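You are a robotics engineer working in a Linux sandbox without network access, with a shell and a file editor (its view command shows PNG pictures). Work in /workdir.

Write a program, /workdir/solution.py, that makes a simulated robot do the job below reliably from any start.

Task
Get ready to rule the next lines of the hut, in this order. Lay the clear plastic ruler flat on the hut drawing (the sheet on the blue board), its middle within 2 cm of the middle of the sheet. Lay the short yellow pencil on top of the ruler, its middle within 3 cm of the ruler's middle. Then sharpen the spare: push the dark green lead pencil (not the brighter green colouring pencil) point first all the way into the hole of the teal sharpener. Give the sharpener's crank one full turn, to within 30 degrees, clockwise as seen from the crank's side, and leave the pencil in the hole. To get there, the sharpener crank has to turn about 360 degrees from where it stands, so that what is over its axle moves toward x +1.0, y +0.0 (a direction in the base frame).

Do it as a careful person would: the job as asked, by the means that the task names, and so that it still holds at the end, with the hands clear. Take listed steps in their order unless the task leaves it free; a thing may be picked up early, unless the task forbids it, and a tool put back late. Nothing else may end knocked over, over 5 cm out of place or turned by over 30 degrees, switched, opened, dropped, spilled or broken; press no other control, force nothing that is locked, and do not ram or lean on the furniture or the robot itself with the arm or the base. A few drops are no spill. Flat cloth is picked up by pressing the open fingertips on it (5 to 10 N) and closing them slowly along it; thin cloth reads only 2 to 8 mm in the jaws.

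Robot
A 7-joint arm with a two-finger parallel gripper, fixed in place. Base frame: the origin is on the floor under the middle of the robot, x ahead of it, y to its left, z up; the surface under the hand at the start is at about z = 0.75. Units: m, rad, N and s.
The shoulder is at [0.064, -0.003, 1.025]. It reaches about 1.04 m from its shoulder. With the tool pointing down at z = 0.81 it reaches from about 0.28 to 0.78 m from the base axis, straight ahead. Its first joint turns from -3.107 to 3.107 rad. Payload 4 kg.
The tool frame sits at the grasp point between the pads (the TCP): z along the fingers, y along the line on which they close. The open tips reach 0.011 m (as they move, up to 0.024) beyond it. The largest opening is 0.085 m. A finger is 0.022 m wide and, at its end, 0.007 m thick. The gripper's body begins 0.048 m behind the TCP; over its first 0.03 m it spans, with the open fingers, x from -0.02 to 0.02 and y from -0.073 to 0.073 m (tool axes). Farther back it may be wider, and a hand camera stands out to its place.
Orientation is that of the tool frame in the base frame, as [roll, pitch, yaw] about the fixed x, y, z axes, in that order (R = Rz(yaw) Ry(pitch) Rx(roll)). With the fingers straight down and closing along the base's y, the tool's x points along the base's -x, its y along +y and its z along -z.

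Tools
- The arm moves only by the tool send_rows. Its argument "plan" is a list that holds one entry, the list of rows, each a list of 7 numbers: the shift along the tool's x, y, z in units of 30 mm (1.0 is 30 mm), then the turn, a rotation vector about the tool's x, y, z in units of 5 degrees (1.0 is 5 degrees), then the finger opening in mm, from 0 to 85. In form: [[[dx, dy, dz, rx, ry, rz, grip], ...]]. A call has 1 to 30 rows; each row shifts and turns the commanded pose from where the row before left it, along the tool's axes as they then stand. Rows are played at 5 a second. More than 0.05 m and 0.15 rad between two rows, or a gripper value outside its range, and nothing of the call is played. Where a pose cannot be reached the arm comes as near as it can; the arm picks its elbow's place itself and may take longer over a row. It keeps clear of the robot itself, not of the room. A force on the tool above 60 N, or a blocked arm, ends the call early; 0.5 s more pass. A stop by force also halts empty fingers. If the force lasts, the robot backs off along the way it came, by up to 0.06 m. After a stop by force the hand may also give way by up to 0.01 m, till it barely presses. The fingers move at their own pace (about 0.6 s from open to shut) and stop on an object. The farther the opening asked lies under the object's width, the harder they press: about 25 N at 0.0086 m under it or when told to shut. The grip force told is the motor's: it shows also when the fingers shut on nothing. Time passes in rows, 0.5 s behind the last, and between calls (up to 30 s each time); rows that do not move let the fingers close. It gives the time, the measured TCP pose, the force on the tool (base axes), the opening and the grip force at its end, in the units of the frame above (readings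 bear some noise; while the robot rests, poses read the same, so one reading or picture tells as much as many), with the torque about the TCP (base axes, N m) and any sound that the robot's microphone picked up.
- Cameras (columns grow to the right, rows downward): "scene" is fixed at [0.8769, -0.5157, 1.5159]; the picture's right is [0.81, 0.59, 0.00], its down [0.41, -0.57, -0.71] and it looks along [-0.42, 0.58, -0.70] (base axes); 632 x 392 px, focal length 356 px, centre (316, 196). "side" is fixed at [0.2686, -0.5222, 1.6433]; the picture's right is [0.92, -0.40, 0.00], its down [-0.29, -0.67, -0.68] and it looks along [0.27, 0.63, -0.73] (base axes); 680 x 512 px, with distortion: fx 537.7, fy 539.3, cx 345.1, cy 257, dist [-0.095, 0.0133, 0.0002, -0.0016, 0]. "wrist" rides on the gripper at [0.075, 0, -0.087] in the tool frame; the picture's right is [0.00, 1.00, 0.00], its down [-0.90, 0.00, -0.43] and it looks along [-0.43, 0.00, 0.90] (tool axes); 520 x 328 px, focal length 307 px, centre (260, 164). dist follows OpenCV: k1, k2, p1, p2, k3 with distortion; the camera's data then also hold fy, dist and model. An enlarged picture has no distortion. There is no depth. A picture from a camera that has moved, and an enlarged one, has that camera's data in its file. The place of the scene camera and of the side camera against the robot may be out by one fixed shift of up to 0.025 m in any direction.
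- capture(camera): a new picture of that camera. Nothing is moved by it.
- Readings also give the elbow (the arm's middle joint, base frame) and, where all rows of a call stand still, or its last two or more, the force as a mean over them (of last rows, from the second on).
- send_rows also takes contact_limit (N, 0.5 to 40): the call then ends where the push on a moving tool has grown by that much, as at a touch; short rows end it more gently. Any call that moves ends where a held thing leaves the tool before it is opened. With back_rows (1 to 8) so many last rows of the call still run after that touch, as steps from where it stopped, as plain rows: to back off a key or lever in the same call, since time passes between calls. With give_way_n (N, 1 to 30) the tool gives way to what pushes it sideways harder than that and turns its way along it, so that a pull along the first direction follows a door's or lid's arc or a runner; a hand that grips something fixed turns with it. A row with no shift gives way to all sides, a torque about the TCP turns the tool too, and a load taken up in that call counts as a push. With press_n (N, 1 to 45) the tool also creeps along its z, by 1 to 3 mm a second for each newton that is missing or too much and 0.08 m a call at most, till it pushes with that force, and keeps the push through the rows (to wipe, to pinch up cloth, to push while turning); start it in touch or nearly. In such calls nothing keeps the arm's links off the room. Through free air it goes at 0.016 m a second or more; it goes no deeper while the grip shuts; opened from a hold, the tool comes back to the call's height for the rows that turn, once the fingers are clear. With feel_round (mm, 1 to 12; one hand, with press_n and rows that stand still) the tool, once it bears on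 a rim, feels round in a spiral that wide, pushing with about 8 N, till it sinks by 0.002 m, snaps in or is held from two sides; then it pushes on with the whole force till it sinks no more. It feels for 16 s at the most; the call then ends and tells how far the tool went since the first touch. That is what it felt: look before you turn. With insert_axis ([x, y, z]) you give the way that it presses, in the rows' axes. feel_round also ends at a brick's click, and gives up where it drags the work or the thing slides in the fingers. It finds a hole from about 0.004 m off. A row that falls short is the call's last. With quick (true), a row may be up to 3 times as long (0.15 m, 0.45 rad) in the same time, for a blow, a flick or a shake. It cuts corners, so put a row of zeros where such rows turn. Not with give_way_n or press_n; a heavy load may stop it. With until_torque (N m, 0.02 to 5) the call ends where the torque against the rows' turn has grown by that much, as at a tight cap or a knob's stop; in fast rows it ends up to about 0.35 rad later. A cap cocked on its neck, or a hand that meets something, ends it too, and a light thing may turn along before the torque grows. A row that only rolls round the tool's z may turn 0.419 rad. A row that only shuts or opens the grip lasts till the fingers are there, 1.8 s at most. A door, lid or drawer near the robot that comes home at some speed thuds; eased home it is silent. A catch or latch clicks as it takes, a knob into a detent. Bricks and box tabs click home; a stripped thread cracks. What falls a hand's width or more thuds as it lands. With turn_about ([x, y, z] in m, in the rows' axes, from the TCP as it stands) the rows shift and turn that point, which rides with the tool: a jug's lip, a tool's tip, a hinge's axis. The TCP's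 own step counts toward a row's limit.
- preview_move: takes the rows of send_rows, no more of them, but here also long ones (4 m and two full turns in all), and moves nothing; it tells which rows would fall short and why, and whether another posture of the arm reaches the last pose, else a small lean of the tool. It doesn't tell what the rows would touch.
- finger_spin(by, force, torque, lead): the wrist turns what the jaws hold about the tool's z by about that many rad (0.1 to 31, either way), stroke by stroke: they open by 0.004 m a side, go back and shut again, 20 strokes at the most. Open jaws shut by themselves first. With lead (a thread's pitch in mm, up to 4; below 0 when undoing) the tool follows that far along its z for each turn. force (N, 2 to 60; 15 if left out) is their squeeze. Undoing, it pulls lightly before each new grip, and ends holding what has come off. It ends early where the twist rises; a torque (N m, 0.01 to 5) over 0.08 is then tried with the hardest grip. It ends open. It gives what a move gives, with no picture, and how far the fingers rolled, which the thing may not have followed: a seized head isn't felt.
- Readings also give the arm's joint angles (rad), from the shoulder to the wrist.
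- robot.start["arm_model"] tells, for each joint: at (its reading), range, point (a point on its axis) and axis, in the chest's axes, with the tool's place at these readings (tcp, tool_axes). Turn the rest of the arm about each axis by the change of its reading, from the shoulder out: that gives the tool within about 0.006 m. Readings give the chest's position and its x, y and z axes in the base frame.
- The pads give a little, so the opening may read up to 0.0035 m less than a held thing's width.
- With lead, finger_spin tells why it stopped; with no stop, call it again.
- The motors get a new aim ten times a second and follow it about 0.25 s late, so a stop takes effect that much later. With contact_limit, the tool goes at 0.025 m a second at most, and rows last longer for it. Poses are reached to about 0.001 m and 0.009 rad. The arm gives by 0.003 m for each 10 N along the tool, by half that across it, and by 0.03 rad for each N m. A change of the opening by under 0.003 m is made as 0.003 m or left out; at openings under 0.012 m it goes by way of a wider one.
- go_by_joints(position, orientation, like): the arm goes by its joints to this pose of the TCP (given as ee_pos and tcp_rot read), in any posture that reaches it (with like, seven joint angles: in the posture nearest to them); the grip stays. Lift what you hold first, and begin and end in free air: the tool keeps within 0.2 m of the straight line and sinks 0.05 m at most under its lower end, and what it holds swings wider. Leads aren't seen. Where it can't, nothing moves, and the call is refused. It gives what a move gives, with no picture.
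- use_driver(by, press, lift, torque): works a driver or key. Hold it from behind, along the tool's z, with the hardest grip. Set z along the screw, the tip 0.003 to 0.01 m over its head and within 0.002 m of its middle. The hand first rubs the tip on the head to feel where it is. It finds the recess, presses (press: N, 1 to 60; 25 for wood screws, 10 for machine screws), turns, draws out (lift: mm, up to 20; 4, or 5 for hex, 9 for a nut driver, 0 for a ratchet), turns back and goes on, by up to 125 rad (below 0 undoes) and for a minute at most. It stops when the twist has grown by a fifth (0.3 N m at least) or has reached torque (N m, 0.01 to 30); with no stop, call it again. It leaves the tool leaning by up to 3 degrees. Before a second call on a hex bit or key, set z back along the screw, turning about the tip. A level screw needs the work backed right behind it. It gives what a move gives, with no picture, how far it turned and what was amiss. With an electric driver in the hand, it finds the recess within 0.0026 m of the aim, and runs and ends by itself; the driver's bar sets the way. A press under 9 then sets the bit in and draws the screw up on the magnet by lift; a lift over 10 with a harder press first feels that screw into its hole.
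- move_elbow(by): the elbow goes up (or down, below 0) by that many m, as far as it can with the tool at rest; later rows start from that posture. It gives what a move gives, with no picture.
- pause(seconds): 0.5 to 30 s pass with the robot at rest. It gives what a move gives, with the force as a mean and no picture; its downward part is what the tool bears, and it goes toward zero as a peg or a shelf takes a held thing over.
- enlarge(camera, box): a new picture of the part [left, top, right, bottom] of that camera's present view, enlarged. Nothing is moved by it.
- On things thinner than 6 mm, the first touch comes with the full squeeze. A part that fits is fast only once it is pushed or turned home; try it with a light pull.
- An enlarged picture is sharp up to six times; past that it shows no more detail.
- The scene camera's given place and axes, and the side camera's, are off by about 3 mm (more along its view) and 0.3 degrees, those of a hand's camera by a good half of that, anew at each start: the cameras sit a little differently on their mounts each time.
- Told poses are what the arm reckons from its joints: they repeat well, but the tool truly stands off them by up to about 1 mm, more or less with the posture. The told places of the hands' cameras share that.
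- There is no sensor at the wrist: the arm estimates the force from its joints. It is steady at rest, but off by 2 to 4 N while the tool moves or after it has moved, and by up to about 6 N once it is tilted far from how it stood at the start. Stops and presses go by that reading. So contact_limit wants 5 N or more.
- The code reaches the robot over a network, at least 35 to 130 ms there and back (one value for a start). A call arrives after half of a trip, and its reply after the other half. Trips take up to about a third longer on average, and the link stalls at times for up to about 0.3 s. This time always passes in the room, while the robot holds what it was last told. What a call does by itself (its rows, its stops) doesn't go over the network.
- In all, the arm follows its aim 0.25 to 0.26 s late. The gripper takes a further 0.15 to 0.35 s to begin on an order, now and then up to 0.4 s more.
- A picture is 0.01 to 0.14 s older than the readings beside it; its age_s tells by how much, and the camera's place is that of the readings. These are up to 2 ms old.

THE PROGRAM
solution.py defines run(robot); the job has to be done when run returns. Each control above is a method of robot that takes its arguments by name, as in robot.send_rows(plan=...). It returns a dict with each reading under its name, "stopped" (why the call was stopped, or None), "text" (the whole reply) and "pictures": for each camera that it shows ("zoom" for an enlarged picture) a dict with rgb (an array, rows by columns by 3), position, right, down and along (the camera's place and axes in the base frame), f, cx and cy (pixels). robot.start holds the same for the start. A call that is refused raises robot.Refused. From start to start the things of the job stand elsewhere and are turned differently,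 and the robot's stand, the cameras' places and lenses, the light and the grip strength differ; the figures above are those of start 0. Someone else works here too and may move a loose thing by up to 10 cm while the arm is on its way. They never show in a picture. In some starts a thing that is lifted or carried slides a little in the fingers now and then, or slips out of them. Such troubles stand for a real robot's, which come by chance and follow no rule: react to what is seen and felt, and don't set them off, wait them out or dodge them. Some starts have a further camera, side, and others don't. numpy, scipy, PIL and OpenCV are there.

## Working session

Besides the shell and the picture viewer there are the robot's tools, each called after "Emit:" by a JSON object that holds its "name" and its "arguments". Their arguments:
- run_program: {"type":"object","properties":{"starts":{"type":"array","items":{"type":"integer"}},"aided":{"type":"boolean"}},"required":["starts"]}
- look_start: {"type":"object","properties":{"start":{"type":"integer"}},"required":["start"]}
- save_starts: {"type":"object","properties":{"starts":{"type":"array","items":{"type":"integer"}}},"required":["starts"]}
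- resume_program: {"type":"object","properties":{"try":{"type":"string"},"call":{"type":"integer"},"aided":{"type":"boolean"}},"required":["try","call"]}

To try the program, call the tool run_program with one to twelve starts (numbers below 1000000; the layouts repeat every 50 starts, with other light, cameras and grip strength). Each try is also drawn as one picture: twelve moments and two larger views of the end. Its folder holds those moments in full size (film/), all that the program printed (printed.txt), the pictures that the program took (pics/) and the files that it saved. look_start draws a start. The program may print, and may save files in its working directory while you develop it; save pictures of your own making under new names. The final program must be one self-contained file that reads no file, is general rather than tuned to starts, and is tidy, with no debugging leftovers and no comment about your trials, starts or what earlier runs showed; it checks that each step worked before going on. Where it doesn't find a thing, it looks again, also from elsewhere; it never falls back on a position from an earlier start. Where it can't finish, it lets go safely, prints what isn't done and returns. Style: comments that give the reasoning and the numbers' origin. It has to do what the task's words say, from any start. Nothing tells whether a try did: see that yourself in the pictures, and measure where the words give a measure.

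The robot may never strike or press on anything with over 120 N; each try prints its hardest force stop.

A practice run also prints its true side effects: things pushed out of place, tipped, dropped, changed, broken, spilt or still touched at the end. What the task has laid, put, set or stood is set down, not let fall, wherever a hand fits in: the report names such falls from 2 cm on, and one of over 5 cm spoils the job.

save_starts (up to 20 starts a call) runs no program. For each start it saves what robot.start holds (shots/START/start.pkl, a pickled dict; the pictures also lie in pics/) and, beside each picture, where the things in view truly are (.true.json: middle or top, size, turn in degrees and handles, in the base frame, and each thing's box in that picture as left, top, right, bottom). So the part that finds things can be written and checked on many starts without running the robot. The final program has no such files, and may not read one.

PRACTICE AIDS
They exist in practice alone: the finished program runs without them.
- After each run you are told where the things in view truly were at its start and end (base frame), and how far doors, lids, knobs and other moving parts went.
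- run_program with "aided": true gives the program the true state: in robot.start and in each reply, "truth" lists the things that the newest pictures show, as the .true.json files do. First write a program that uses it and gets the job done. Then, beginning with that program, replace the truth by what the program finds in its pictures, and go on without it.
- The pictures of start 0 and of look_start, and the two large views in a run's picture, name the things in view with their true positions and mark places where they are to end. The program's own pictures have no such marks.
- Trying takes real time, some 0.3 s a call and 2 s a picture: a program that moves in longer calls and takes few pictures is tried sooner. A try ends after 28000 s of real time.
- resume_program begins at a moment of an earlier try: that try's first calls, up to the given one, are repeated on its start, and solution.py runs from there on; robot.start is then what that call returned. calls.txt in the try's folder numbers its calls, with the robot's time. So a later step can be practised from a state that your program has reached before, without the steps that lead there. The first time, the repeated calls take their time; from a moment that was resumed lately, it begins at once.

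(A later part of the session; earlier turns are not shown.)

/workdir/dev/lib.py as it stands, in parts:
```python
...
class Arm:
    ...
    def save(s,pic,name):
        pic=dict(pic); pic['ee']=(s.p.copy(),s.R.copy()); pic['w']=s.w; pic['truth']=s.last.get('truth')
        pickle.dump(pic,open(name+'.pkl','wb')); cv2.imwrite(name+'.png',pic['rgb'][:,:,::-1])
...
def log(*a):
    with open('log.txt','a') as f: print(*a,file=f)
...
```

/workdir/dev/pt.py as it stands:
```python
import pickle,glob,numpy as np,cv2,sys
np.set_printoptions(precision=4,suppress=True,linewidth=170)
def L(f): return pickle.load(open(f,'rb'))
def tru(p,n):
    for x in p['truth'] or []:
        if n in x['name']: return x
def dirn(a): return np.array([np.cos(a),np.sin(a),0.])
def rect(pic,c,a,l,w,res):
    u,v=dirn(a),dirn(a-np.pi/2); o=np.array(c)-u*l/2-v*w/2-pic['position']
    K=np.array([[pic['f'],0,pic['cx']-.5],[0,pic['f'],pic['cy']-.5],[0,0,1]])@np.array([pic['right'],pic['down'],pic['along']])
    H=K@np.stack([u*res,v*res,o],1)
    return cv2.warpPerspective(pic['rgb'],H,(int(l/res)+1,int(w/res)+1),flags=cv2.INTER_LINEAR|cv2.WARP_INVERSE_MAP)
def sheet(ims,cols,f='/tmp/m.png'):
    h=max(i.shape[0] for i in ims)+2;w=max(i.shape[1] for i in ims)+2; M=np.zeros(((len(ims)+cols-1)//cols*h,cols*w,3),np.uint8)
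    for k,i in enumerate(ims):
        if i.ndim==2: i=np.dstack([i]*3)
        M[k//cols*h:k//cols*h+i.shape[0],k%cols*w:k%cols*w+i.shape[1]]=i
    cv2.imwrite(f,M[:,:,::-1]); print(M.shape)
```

View /tmp/m.png

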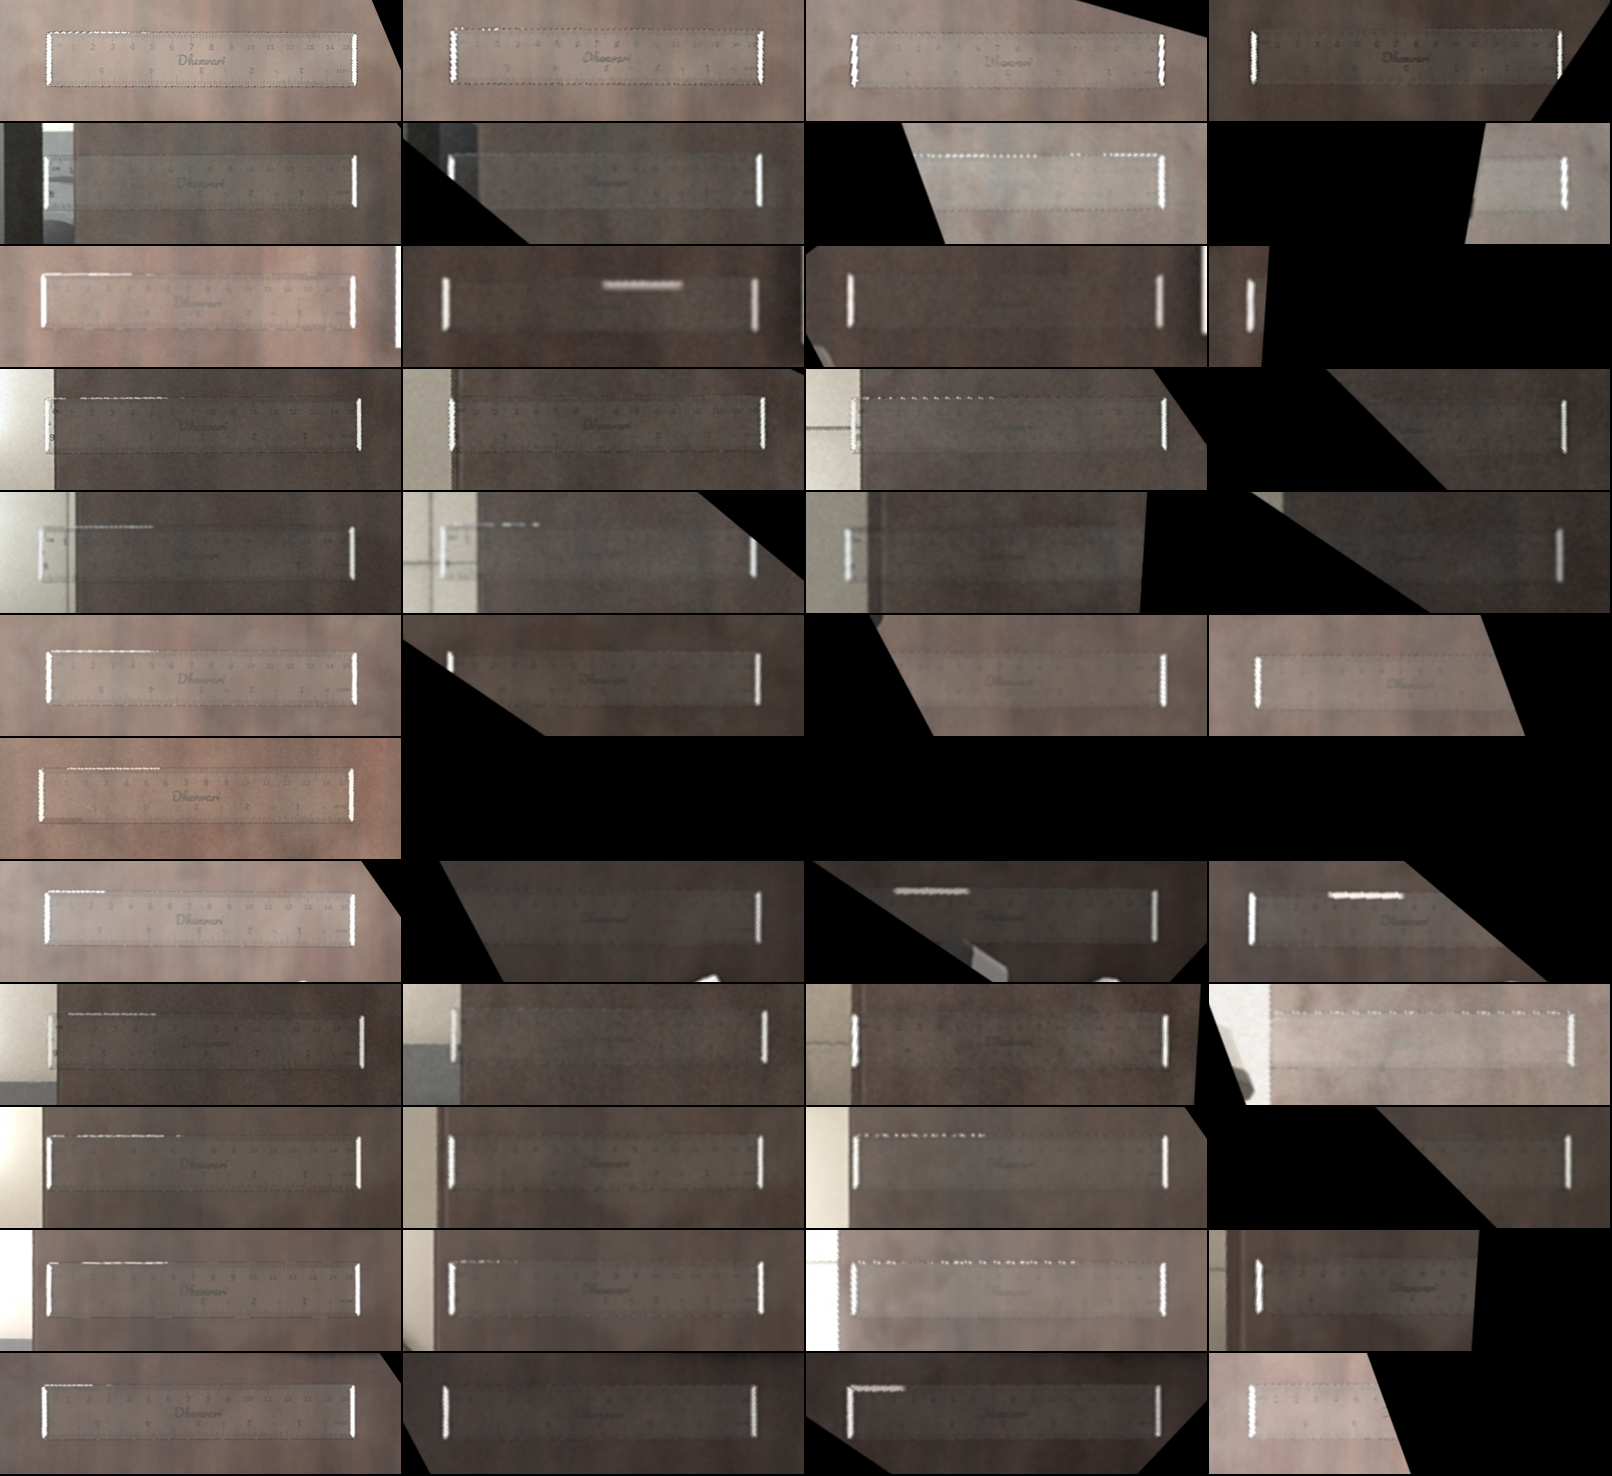

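```bash
cd /workdir && cat > /tmp/a.py <<'E'
import sys; sys.path.insert(0,'dev')
from pt import *
ims=[]
for f in sorted(glob.glob('runs/01[346]*/ru_laid.pkl')+glob.glob('runs/01[34]*/ye_laid.pkl')+glob.glob('runs/016*/ru_end.pkl')+glob.glob('runs/016*/ru_held.pkl')+glob.glob('runs/016*/ru_over.pkl')):
    p=L(f); t=tru(p,'ruler')
    if t: ims.append(rect(p,t['centre'],np.radians(t['yaw']),0.2,0.06,0.0005))
sheet(ims,4)
E
python3 /tmp/a.py
```

```text
(1107, 1612, 3)
```

View /tmp/m.png

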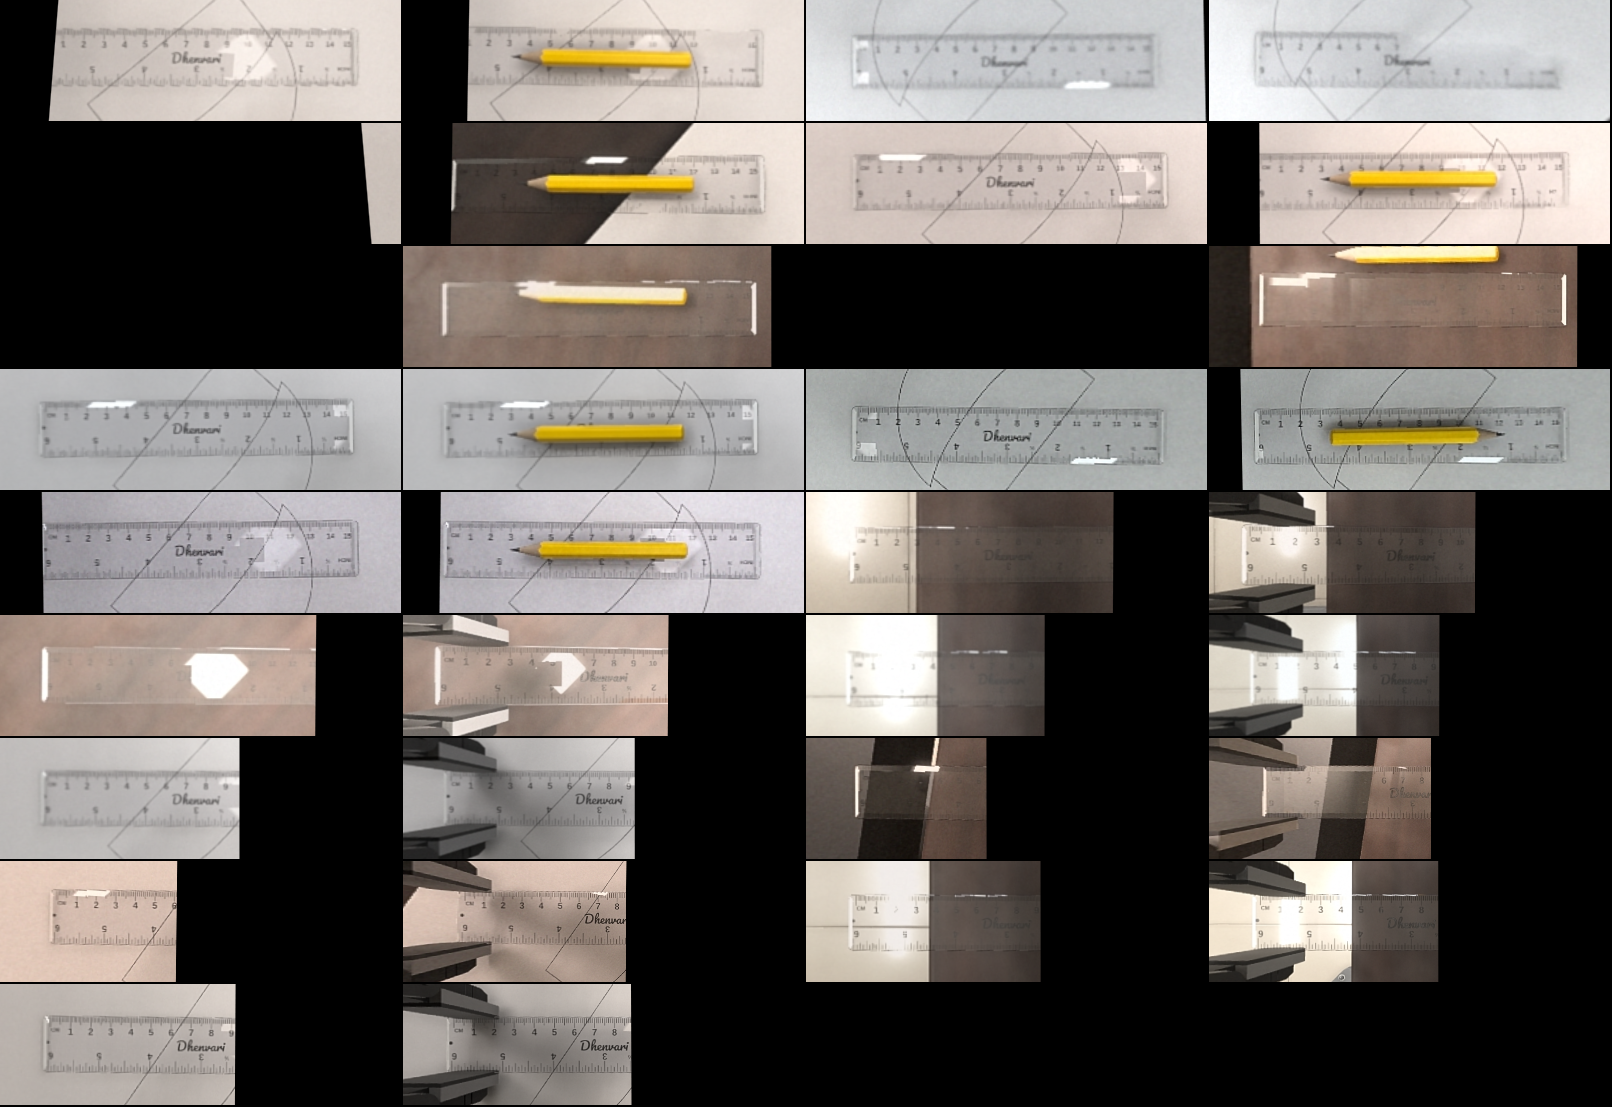

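```bash
cd /workdir && cat > dev/per.py <<'E'
import numpy as np, cv2
from scipy.optimize import least_squares, minimize
UP=np.array([0,0,1.]); rad=np.radians; DESK=0.75
def along(a): return np.array([np.cos(a),np.sin(a),0.])
def wrap(a): return (a+np.pi)%(2*np.pi)-np.pi
class Picture:
    def __init__(s,data,clear=None):
        s.rgb=data['rgb']; s.eye=np.array(data['position'],float)
        K=np.array([[data['f'],0,data['cx']-0.5],[0,data['f'],data['cy']-0.5],[0,0,1]])
        s.M=K@np.array([data['right'],data['down'],data['along']])
        s.log=np.log(s.rgb.astype(np.float32)+8)
        s.clear=np.ones(s.rgb.shape[:2],np.uint8) if clear is None else clear
    def project(s,P):
        q=(np.asarray(P)-s.eye)@s.M.T; return q[...,:2]/q[...,2:]
    def locate(s,px,z):
        px=np.asarray(px,float); d=np.concatenate([px,np.ones_like(px[...,:1])],-1)@np.linalg.inv(s.M).T
        return s.eye+d*((z-s.eye[2])/d[...,2:])
    def plan(s,image,c,u,v,half,res):
        n=np.round(np.array(half)/res).astype(int); o=c-res*(n[0]*u+n[1]*v)
        H=s.M@np.stack([u*res,v*res,o-s.eye],1)
        return cv2.warpPerspective(image,H,tuple(int(x) for x in 2*n+1),flags=cv2.INTER_LINEAR|cv2.WARP_INVERSE_MAP),o

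def shift(a,dx,dy): return np.roll(a,(-dy,-dx),(0,1))
def rim(img,ok,res,run):
    """Per pixel: how much a rim that runs along the rows stands out, for a body above and for one below it."""
    n=lambda m:int(round(m/res))
    sm=cv2.blur(img,(n(run)|1,1)); g=cv2.transform(sm,np.full((1,3),1/3))
    k=max(1,n(0.0008))
    sharp=np.abs(shift(g,0,k)-shift(g,0,-k))+np.abs(shift(g,0,k)+shift(g,0,-k)-2*g)
    sharp=np.log(cv2.blur(sharp,(1,2*k+1))+0.006)
    ok=cv2.erode(ok,np.ones((n(0.014)|1,n(run)|1),np.uint8),borderValue=0)
    out=[]
    for s in (1,-1):
        d=cv2.absdiff(shift(sm,0,s*n(0.0055)),shift(sm,0,-s*n(0.0055))); d=np.maximum(np.maximum(d[...,0],d[...,1]),d[...,2])
        ground=cv2.blur(sharp,(1,n(0.003)|1))
        out.append(np.clip(sharp-shift(ground,0,s*n(0.0055)),-1,3)*ok*np.clip(2-d/0.2,0,1))
    return out
def ruler_scores(pic,c,a,reach,res):
    n=lambda m:int(round(m/res)); u,v=along(a),along(a+np.pi/2); half=(reach+0.095,reach+0.03)
    img,o=pic.plan(pic.log,c,u,v,half,res); ok,_=pic.plan(pic.clear,c,u,v,half,res)
    hi,lo=rim(img,ok,res,0.02)
    s1=shift(cv2.blur(np.minimum(hi,1.5),(n(0.135)|1,1)),0,n(0.0135)); s2=shift(cv2.blur(np.minimum(lo,1.5),(n(0.135)|1,1)),0,-n(0.0135))
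    hi,lo=rim(cv2.transpose(img),cv2.transpose(ok),res,0.022)
    e1=shift(hi.T,n(0.077),0); e2=shift(lo.T,-n(0.077),0)
    sl=np.s_[n(0.03):-n(0.03),n(0.095):-n(0.095)]
    return np.stack([s1[sl],s2[sl],e1[sl],e2[sl]]),o+u*res*n(0.095)+v*res*n(0.03),u,v
def combine(s): return 3*np.minimum(s[0],s[1])+0.5*(s[0]+s[1])+0.5*(s[2]+s[3])
def ruler_search(pic,c,angles,reach,res):
    best=None
    for a in angles:
        s,o,u,v=ruler_scores(pic,c,a,reach,res); t=combine(s); j,i=np.unravel_index(t.argmax(),t.shape)
        if best is None or t[j,i]>best[0]: best=(t[j,i],o+res*(i*u+j*v),a,s[:,j,i])
    return best
E
cat > /tmp/a.py <<'E'
import sys,time; sys.path.insert(0,'dev')
from pt import *
from per import *
np.set_printoptions(precision=2)
for d in sorted(glob.glob('runs/017*')):
    t=tru(L(d+'/ru.pkl'),'ruler'); c=np.array(t['centre']); a=np.radians(t['yaw'])
    p=Picture(L(d+'/ru.pkl')); b=ruler_search(p,c,a+rad(np.arange(-3,3.1,0.5)),0.008,0.0005)
    print(d[-3:],'close %.2f'%b[0],((b[1]-c)*1000)[:2],'%.1f'%np.degrees(b[2]-a),b[3])
    r=[]; t0=time.time()
    for f in sorted(glob.glob(d+'/[AB]?.pkl')):
        p=Picture(L(f)); m=p.locate([260,140],0.751); b=ruler_search(p,m,rad(np.arange(0,180,2)),0.22,0.001)
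        r.append((round(float(b[0]),1),f[-6:-4],'T' if np.linalg.norm(b[1]-c)<0.012 else 'f',b[3]))
    r.sort(key=lambda x:-x[0]); print('    ',*[' '.join(map(str,x))+' |' for x in r[:4]],round(time.time()-t0))
    sys.stdout.flush()
E
timeout 570 python3 /tmp/a.py
```

```text
100 close 9.00 [-0.99  0.53] -1.5 [1.5 1.5 3.  3. ]
     9.0 A2 T [1.49 1.5  3.   3.  ] | 6.1 A3 T [1.12 1.42 0.   3.  ] | 6.1 B5 f [1.17 1.28 1.3  1.36] | 5.9 A1 T [0.71 0.76 3.   3.  ] | 57
101 close 7.20 [1.51 1.49] -0.5 [1.49 1.42 3.   0.  ]
     6.5 A3 T [ 1.46  1.21  3.   -0.  ] | 5.7 A2 T [1.13 1.04 2.98 0.  ] | 5.7 B5 f [1.37 1.31 0.45 0.43] | 4.7 A4 f [1.5  0.35 3.   2.46] | 46
104 close 8.62 [-1.02  2.49] 0.5 [1.44 1.49 2.76 2.87]
     6.1 B2 T [0.76 1.18 2.67 3.  ] | 5.6 B1 T [0.88 0.76 2.5  2.56] | 4.9 B5 f [ 1.33  1.08  1.06 -0.12] | 4.2 A4 f [0.69 0.4  3.   1.88] | 46
109 close 7.37 [2.82 0.73] 0.5 [1.46 1.5  3.   0.  ]
     6.8 A2 T [1.33 1.31 0.   3.  ] | 5.9 A1 T [1.12 1.49 0.   2.52] | 5.5 B1 f [0.49 1.49 3.   3.  ] | 4.7 B0 f [1.5  0.26 3.   3.  ] | 45
113 close 8.09 [-2.   -0.52] 0.5 [1.31 1.48 3.   2.51]
     5.9 A4 T [1.09 1.13 0.   3.  ] | 5.0 A3 T [ 1.03  0.93 -0.    2.44] | 4.7 B5 f [1.26 1.07 0.27 0.39] | 4.0 B0 f [0.2  1.5  2.81 2.25] | 50
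124 close 9.00 [-0.51 -1.  ] -0.5 [1.5 1.5 3.  3. ]
     5.9 A2 T [1.09 1.12 0.   3.  ] | 5.8 B1 T [ 1.42  1.08  2.7  -0.  ] | 5.8 B2 T [1.23 1.05 3.   0.  ] | 5.6 B5 f [1.16 1.3  0.46 1.26] | 48
126 close 9.00 [-2.98  2.03] -0.5 [1.5 1.5 3.  3. ]
     4.0 A0 f [1.5  0.19 3.   2.27] | 3.3 A1 f [0.1  1.16 2.44 2.3 ] | 3.2 B0 f [ 0.78  0.39 -0.09  2.99] | 3.1 B4 f [0.12 0.16 2.6  2.59] | 48
132 close 8.95 [0.5 0. ] 0.0 [1.48 1.5  3.   3.  ]
     5.7 B2 T [1.05 1.11 3.   0.  ] | 5.0 B5 f [1.14 1.08 0.69 0.66] | 4.5 A3 T [0.72 0.95 0.   3.  ] | 4.4 A2 f [1.03 1.12 0.   0.56] | 46
137 close 7.36 [4.02 0.93] -1.0 [1.48 1.46 3.   0.  ]
     8.1 A2 T [1.46 1.41 3.   1.85] | 5.9 A3 T [ 1.18  1.09  2.99 -0.  ] | 5.9 B5 f [1.42 1.33 0.33 0.72] | 4.3 B0 f [0.34 0.34 3.   2.84] | 45
138 close 7.50 [-0.35  4.6 ] 0.0 [ 1.5  1.5 -0.   3. ]
     6.9 A2 T [1.31 1.23 0.92 3.  ] | 6.7 A1 T [ 1.29  1.33  3.   -0.  ] | 5.2 B1 f [0.49 1.5  2.82 2.69] | 4.8 B2 f [0.48 0.44 3.   3.  ] | 43
145 close 8.64 [2.  0.5] 0.0 [1.5  1.5  3.   2.28]
     8.3 A2 T [1.49 1.5  3.   1.63] | 7.7 A3 T [1.36 1.28 3.   2.05] | 5.6 B5 f [1.46 1.09 0.22 1.87] | 4.8 B0 f [1.5  0.29 3.   3.  ] | 46
```

```bash
cd /workdir && cat >> dev/per.py <<'E'

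def teal(pic):
    r,g,b=cv2.split(cv2.GaussianBlur(pic.rgb.astype(np.float32),(0,0),0.7))
    return (np.minimum(g,b)-r)/(g+b+30), (g-b)/(g+b+30)
E
cat > /tmp/a.py <<'E'
import sys,time; sys.path.insert(0,'dev')
from pt import *
from per import *
ims=[]
for d in sorted(glob.glob('runs/017*'))[::2]:
  for i in range(3):
    p=Picture(L(d+f'/sh{i}.pkl')); t,h=teal(p)
    m=(t>0.07)&(abs(h)<0.12); im=p.rgb.copy()
    cs,_=cv2.findContours(m.astype(np.uint8),cv2.RETR_LIST,cv2.CHAIN_APPROX_NONE); cv2.drawContours(im,cs,-1,(255,0,255),1)
    ims.append(im[:,110:410])
    if i==0: print(d,np.percentile(t[m],[5,50,95]),np.percentile(h[m],[1,50,99]),np.percentile(t[~m],[50,99]))
sheet(ims,6)
E
python3 /tmp/a.py
```

```text
runs/017_start100 [0.1502 0.2163 0.2366] [-0.0026  0.0029  0.0168] [-0.0918  0.0007]
runs/017_start104 [0.1508 0.2122 0.2342] [-0.004   0.0026  0.0184] [-0.1062 -0.0015]
runs/017_start113 [0.1595 0.2304 0.2473] [-0.0147 -0.0068  0.0109] [-0.0651  0.0304]
runs/017_start126 [0.1377 0.1897 0.2123] [0.0088 0.0173 0.0311] [-0.1441 -0.0364]
runs/017_start137 [0.1559 0.2128 0.233 ] [-0.0041  0.0026  0.0161] [-0.094  -0.0106]
runs/017_start145 [0.1564 0.2202 0.2376] [-0.0069 -0.0024  0.0136] [-0.09    0.0096]
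(990, 1812, 3)
```

View /tmp/m.png

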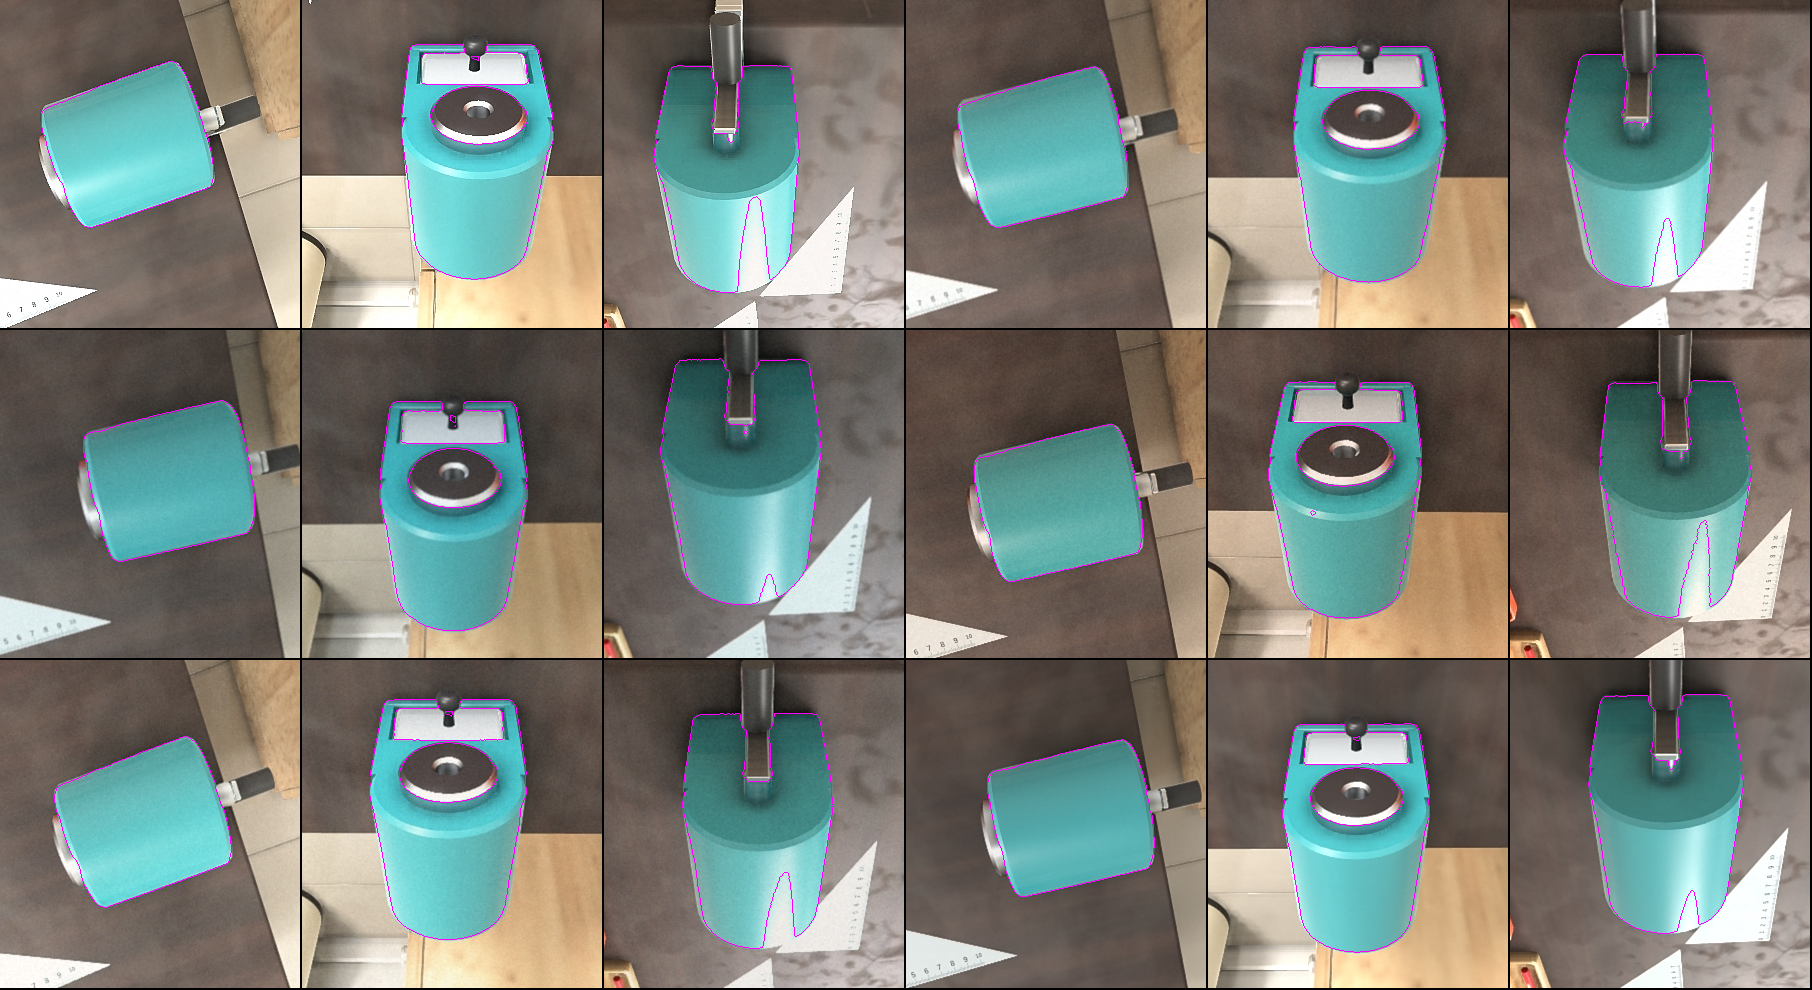

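```bash
cd /workdir && cat > /tmp/fit.py <<'E'
import sys,time; sys.path.insert(0,'dev')
from pt import *
from per import *
from scipy.spatial.transform import Rotation as Rot
TH=np.linspace(0,2*np.pi,48,endpoint=False); DIRS=np.stack([np.cos(TH),np.sin(TH)])
def blobs(p):
    t,h=teal(p); m=((t>0.05)&(abs(h)<0.12)).astype(np.uint8); m=cv2.morphologyEx(m,cv2.MORPH_OPEN,np.ones((3,3),np.uint8))
    cs,hi=cv2.findContours(m,cv2.RETR_CCOMP,cv2.CHAIN_APPROX_NONE)
    k=max(range(len(cs)),key=lambda i:cv2.contourArea(cs[i]))
    holes=[cs[i][:,0] for i in range(len(cs)) if hi[0,i,3]==k and cv2.contourArea(cs[i])>500]
    return cs[k][:,0],holes
def ring(a,r): 
    t=np.linspace(0,2*np.pi,72,endpoint=False); return np.stack([a+0*t,r*np.cos(t),r*np.sin(t)],1)
def model(d):
    R,f,b,c,w,f2,b2,r1,r2,c1=d/1000
    body=np.vstack([ring(-f,R-c),ring(-f-c,R),ring(-b+c,R),ring(-b,R-c),[[x,y,-0.074] for x in(-f2,-b2) for y in (-w,w)]])
    return body,np.vstack([ring(0,r1),ring(-c1,r2)])
data=[]
for d in sorted(glob.glob('runs/017*')):
    raw=[L(d+f'/sh{i}.pkl') for i in range(3)]; ps=[Picture(r) for r in raw]; k=tru(raw[2],'crank'); ax=np.array(k['axis']); ax/=np.linalg.norm(ax); D=np.array(k['pivot'])+0.080*ax
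    bl=[blobs(p) for p in ps]; disc=min(bl[1][1],key=lambda h:np.linalg.norm(h.mean(0)-ps[1].project(D)))
    data.append((d,ps,[r['ee'][1] for r in raw],D,np.arctan2(ax[1],ax[0]),[(b[0]@DIRS).max(0) for b in bl],(disc@DIRS).max(0)))
def res(dims,e,pose,cam):
    d,ps,Rs,D,a,sup,ds=e; body,disc=model(dims); a=a+pose[3]; B=np.array([along(a),along(a+np.pi/2),UP]); out=[]
    for i,p in enumerate(ps):
        def pr(X):
            X=D+pose[:3]/1000+X@B-Rs[i]@cam[:3]/1000
            if len(cam)>3: X=p.eye+(X-p.eye)@Rot.from_rotvec(Rs[i]@rad(cam[3:])).as_matrix()
            return (p.project(X)@DIRS).max(0)
        out.append(pr(body)-sup[i])
        if i==1: out.append(pr(disc)-ds)
    return np.concatenate(out)
if __name__=='__main__':
    d0=np.array([32.5,8,75,2,31,8,75,17,20,2.]); n=len(data)
    def F(x): return np.concatenate([np.r_[res(x[:10],e,np.zeros(4),x[10+6*i:16+6*i]),x[10+6*i:16+6*i]/[1.7,1.7,1.7,.17,.17,.17]] for i,e in enumerate(data)])
    r=least_squares(F,np.r_[d0,np.zeros(6*n)],loss='soft_l1',max_nfev=25); dims=r.x[:10]; print(dims.round(2)); print(r.x[10:].reshape(-1,6).round(2)); np.save('/tmp/dims.npy',dims)
    print('mean res',r.fun.reshape(n,-1)[:,:192].mean(0).reshape(4,48)[:,::2].round(1))
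    for e in data:
        f=lambda x:np.r_[res(dims,e,np.r_[x[:2],0,x[2]],x[3:]),x[3:]/[1.7,1.7,1.7,.17,.17,.17][:len(x)-3]*2]
        a=least_squares(f,np.zeros(6),loss='soft_l1'); b=least_squares(f,np.zeros(9),loss='soft_l1')
        print(e[0][-3:],a.x[:2].round(1),np.degrees(a.x[2]).round(2),a.x[3:].round(1),round(np.abs(a.fun).mean(),2),'|',b.x[:2].round(1),np.degrees(b.x[2]).round(2),b.x[3:].round(2),round(np.abs(b.fun).mean(),2))
E
timeout 570 python3 /tmp/fit.py
```

```text
[33.61  5.62 79.47  3.02 33.69  7.84 77.31 19.66 20.76  1.43]
[[ 0.48 -7.89 -1.59 -1.67 -0.03 -0.61]
 [ 3.4  -2.2   0.4  -0.62 -0.73 -0.05]
 [-0.68  0.19  0.93 -0.45 -0.06  0.02]
 [-3.6  -0.47  3.54 -0.01  0.16 -0.03]
 [ 3.62  1.26  5.22 -0.02 -0.96 -0.08]
 [ 5.45 -1.65 -2.16 -0.09 -1.   -0.37]
 [-1.79  0.99  0.97  0.3   0.08 -0.01]
 [ 1.45  4.91 -1.16  0.91 -0.42 -0.24]
 [ 0.12 -3.41  3.37 -0.61 -0.85 -0.23]
 [-0.26 -4.84  1.14 -0.98 -0.17 -0.41]
 [-1.75 -1.32 -0.05 -0.04  0.05 -0.02]
 [-0.25 -1.37  0.32 -0.61  0.1   0.52]]
mean res [[ 0.8  0.3 -0.6 -0.4 -0.6 -1.  -0.5 -1.  -1.4 -0.9 -0.5 -0.1  0.1 -0.2 -0.3  0.7  1.1  0.1 -0.1 -0.4 -0.7  0.   0.2  0.4]
 [-0.2  2.5  1.5  0.9  0.4  0.1  0.4 -0.1 -0.2 -0.   0.3  1.1 -1.2 -0.8  0.5  1.1  1.   0.5 -0.7 -0.2  0.3  0.5 -0.4 -2. ]
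 [-0.4 -0.8 -0.5  0.2  0.4  0.3  0.6 -0.2 -0.3  0.   0.  -0.   0.4  0.5  0.9  0.4 -0.  -0.3  0.1 -0.3  0.2  0.8 -0.2 -0.6]
 [ 0.5 -0.2  0.3  0.9  0.9  2.2  0.9  0.2  0.2  0.6  0.8  1.7 -1.7 -1.9 -0.6  0.1 -0.2 -0.6 -2.4 -0.4  0.5  1.1  0.7 -0.2]]
100 [2.  0.7] -0.37 [ 1.1  0.4 -2.5] 1.11 | [2.  0.9] -0.37 [ 2.65  0.2  -2.26 -0.04 -0.35  0.02] 1.07
101 [ 0.7 -1.1] -0.15 [-0.2  0.9  0.4] 0.7 | [ 0.7 -1.1] -0.06 [ 0.15  0.21  0.48 -0.17 -0.07  0.02] 0.68
104 [0.3 0.4] -0.36 [-0.8  2.   0.9] 0.74 | [0.2 0.4] -0.26 [ 0.14  1.29  0.97 -0.17 -0.22  0.01] 0.71
109 [0.3 0.7] -0.23 [-2.7 -0.6  3.5] 0.74 | [0.4 0.7] -0.23 [-1.93 -0.65  3.62 -0.03 -0.18  0.08] 0.72
113 [ 0.1 -1.6] -0.23 [-0.9  1.8  4.4] 0.76 | [ 0.  -1.6] -0.2 [-0.29  0.68  4.45 -0.28 -0.14  0.03] 0.73
124 [ 0.6 -1.4] -0.31 [ 0.5 -0.3 -2.3] 0.69 | [ 0.6 -1.3] -0.32 [ 1.06 -0.34 -2.21 -0.   -0.12  0.02] 0.67
126 [-0.8  0.6] -0.16 [-1.3 -0.6  0.7] 0.87 | [-0.8  0.6] -0.14 [-0.41 -0.67  0.79 -0.02 -0.2   0.02] 0.84
132 [-1.  -0.8] -0.54 [-0.6  1.3 -2.5] 0.61 | [-1.  -0.8] -0.51 [ 0.15  1.18 -2.38 -0.01 -0.17 -0.02] 0.59
137 [ 0.7 -0.7] -0.4 [-3.6 -0.3  2.9] 0.76 | [ 0.7 -0.5] -0.32 [-1.74 -0.51  3.17 -0.04 -0.43  0.04] 0.69
138 [ 0.7 -0.6] -0.27 [-0.8 -0.2  0.9] 0.71 | [ 0.8 -0.5] -0.27 [-0.34 -0.52  1.   -0.09 -0.1   0.05] 0.69
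145 [-0.   0.4] -0.02 [-1.5 -1.2  0.1] 0.63 | [-0.   0.4] -0.04 [-1.16 -1.21  0.11 -0.01 -0.07  0.03] 0.62
146 [0.3 0.8] -0.03 [0.2 0.5 0.7] 0.67 | [0.3 0.8] -0.04 [ 0.45  0.01  0.69 -0.13 -0.05  0.05] 0.65
```

```bash
cd /workdir && cat > /tmp/fit2.py <<'E'
import sys; sys.path.insert(0,'/tmp')
from fit import *
d0=np.array([33.6,6,79.5,3,33.6,7.8,77.3,19.6,20.8,1.4]); n=len(data)
def P(y): return np.r_[y[:2],0,rad(y[2])]
def F(x): return np.concatenate([np.r_[res(x[:10],e,P(x[10+6*i:]),x[13+6*i:16+6*i]),x[10+6*i:16+6*i]/[1,1,.5,2,2,2]] for i,e in enumerate(data)])
r=least_squares(F,np.r_[d0,np.zeros(6*n)],loss='soft_l1',max_nfev=25); dims=r.x[:10]; print(dims.round(2)); X=r.x[10:].reshape(-1,6); print(X.round(2),X.mean(0),X.std(0),np.abs(r.fun).mean())
print('mean res',r.fun.reshape(n,-1)[:,:192].mean(0).reshape(4,48)[:,::2].round(1))
for e,x in zip(data,X):
    d=e[0]; o=''
    for nm,k in (('gr','green soft'),('ru','ruler')):
        raw=L(d+f'/{nm}.pkl'); o+=str((raw['ee'][1]@x[3:]).round(1))
    raw=L(d+'/ru.pkl'); t=tru(raw,'ruler'); c=np.array(t['centre']); a=np.radians(t['yaw']); p=Picture(raw); b0=ruler_search(p,c,a+rad(np.arange(-2,2.1,0.5)),0.008,0.0005)
    p.eye+=raw['ee'][1]@x[3:]/1000; b=ruler_search(p,c,a+rad(np.arange(-2,2.1,0.5)),0.008,0.0005); print(d[-3:],((b0[1]-c)*1000).round(1)[:2],((b[1]-c)*1000).round(1)[:2])
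E
timeout 570 python3 /tmp/fit2.py
```

```text
[34.9   5.98 82.08  2.75 34.67  6.81 81.41 19.96 21.59  2.03]
[[  2.43   2.5   -0.36   3.71   0.36 -11.37]
 [  0.67   0.49  -0.03   2.38   0.91  -8.14]
 [  0.6    2.    -0.25   1.69   2.06  -7.82]
 [  1.36   1.88  -0.05  -0.23  -0.63  -4.98]
 [  0.15  -0.46  -0.06   1.63   1.86  -4.1 ]
 [  0.79   0.25  -0.22   3.12  -0.36 -11.18]
 [ -0.98   2.1   -0.06   1.23  -0.6   -7.88]
 [ -1.2    0.39  -0.41   1.96   1.32 -11.39]
 [  0.66   1.    -0.23  -1.18  -0.35  -5.61]
 [  1.88   0.61  -0.18   1.76  -0.21  -7.6 ]
 [ -0.08   1.69   0.04   1.06  -1.27  -8.62]
 [  0.71   1.94   0.03   2.79   0.5   -7.96]] [ 0.5825  1.1976 -0.1487  1.6601  0.2989 -8.0534] [1.0019 0.8928 0.142  1.305  1.0118 2.3023] 0.6619397319394971
mean res [[ 0.6  0.4 -0.1  0.1 -0.1 -0.7 -0.1 -0.5 -0.9 -0.6 -0.3 -0.1  0.1 -0.1  0.   1.   1.3  0.1 -0.  -0.2 -0.4  0.2  0.2 -0. ]
 [-0.1  2.7  1.6  1.   0.4  0.   0.2 -0.3 -0.4 -0.1  0.2  1.  -1.  -1.4 -0.   0.6  0.5  0.1 -1.1 -0.3  0.3  0.7  0.  -1.5]
 [-0.5 -0.9 -0.6  0.2  0.4  0.2  0.5 -0.2 -0.2  0.2  0.2  0.1  0.5  0.5  0.8  0.2 -0.1 -0.3  0.2 -0.2  0.1  0.6 -0.3 -0.7]
 [-0.  -0.5 -0.2  0.4  0.3  1.6  0.4 -0.1  0.1  0.7  1.1  2.1 -0.8 -1.7 -0.4  0.4  0.1 -0.4 -2.2 -0.2  0.7  1.2  0.9 -0.1]]
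100 [-1.   0.5] [-2.5  0.5]
101 [1.5 1.5] [4.5 0.5]
104 [-1.   2.5] [-2.5  1.5]
109 [2.8 0.7] [1.8 0.4]
113 [-2.  -0.5] [ 0.  -0.5]
124 [-0.5 -1. ] [-3.5 -1. ]
126 [-3.  2.] [-7.   1.6]
132 [0.5 0. ] [-4.5  0. ]
137 [4.  0.9] [ 2.5 -1. ]
138 [-0.4  4.6] [4.2 0. ]
145 [2.  0.5] [1.5 0.5]
146 [-2.   1.5] [0.5 1. ]
```

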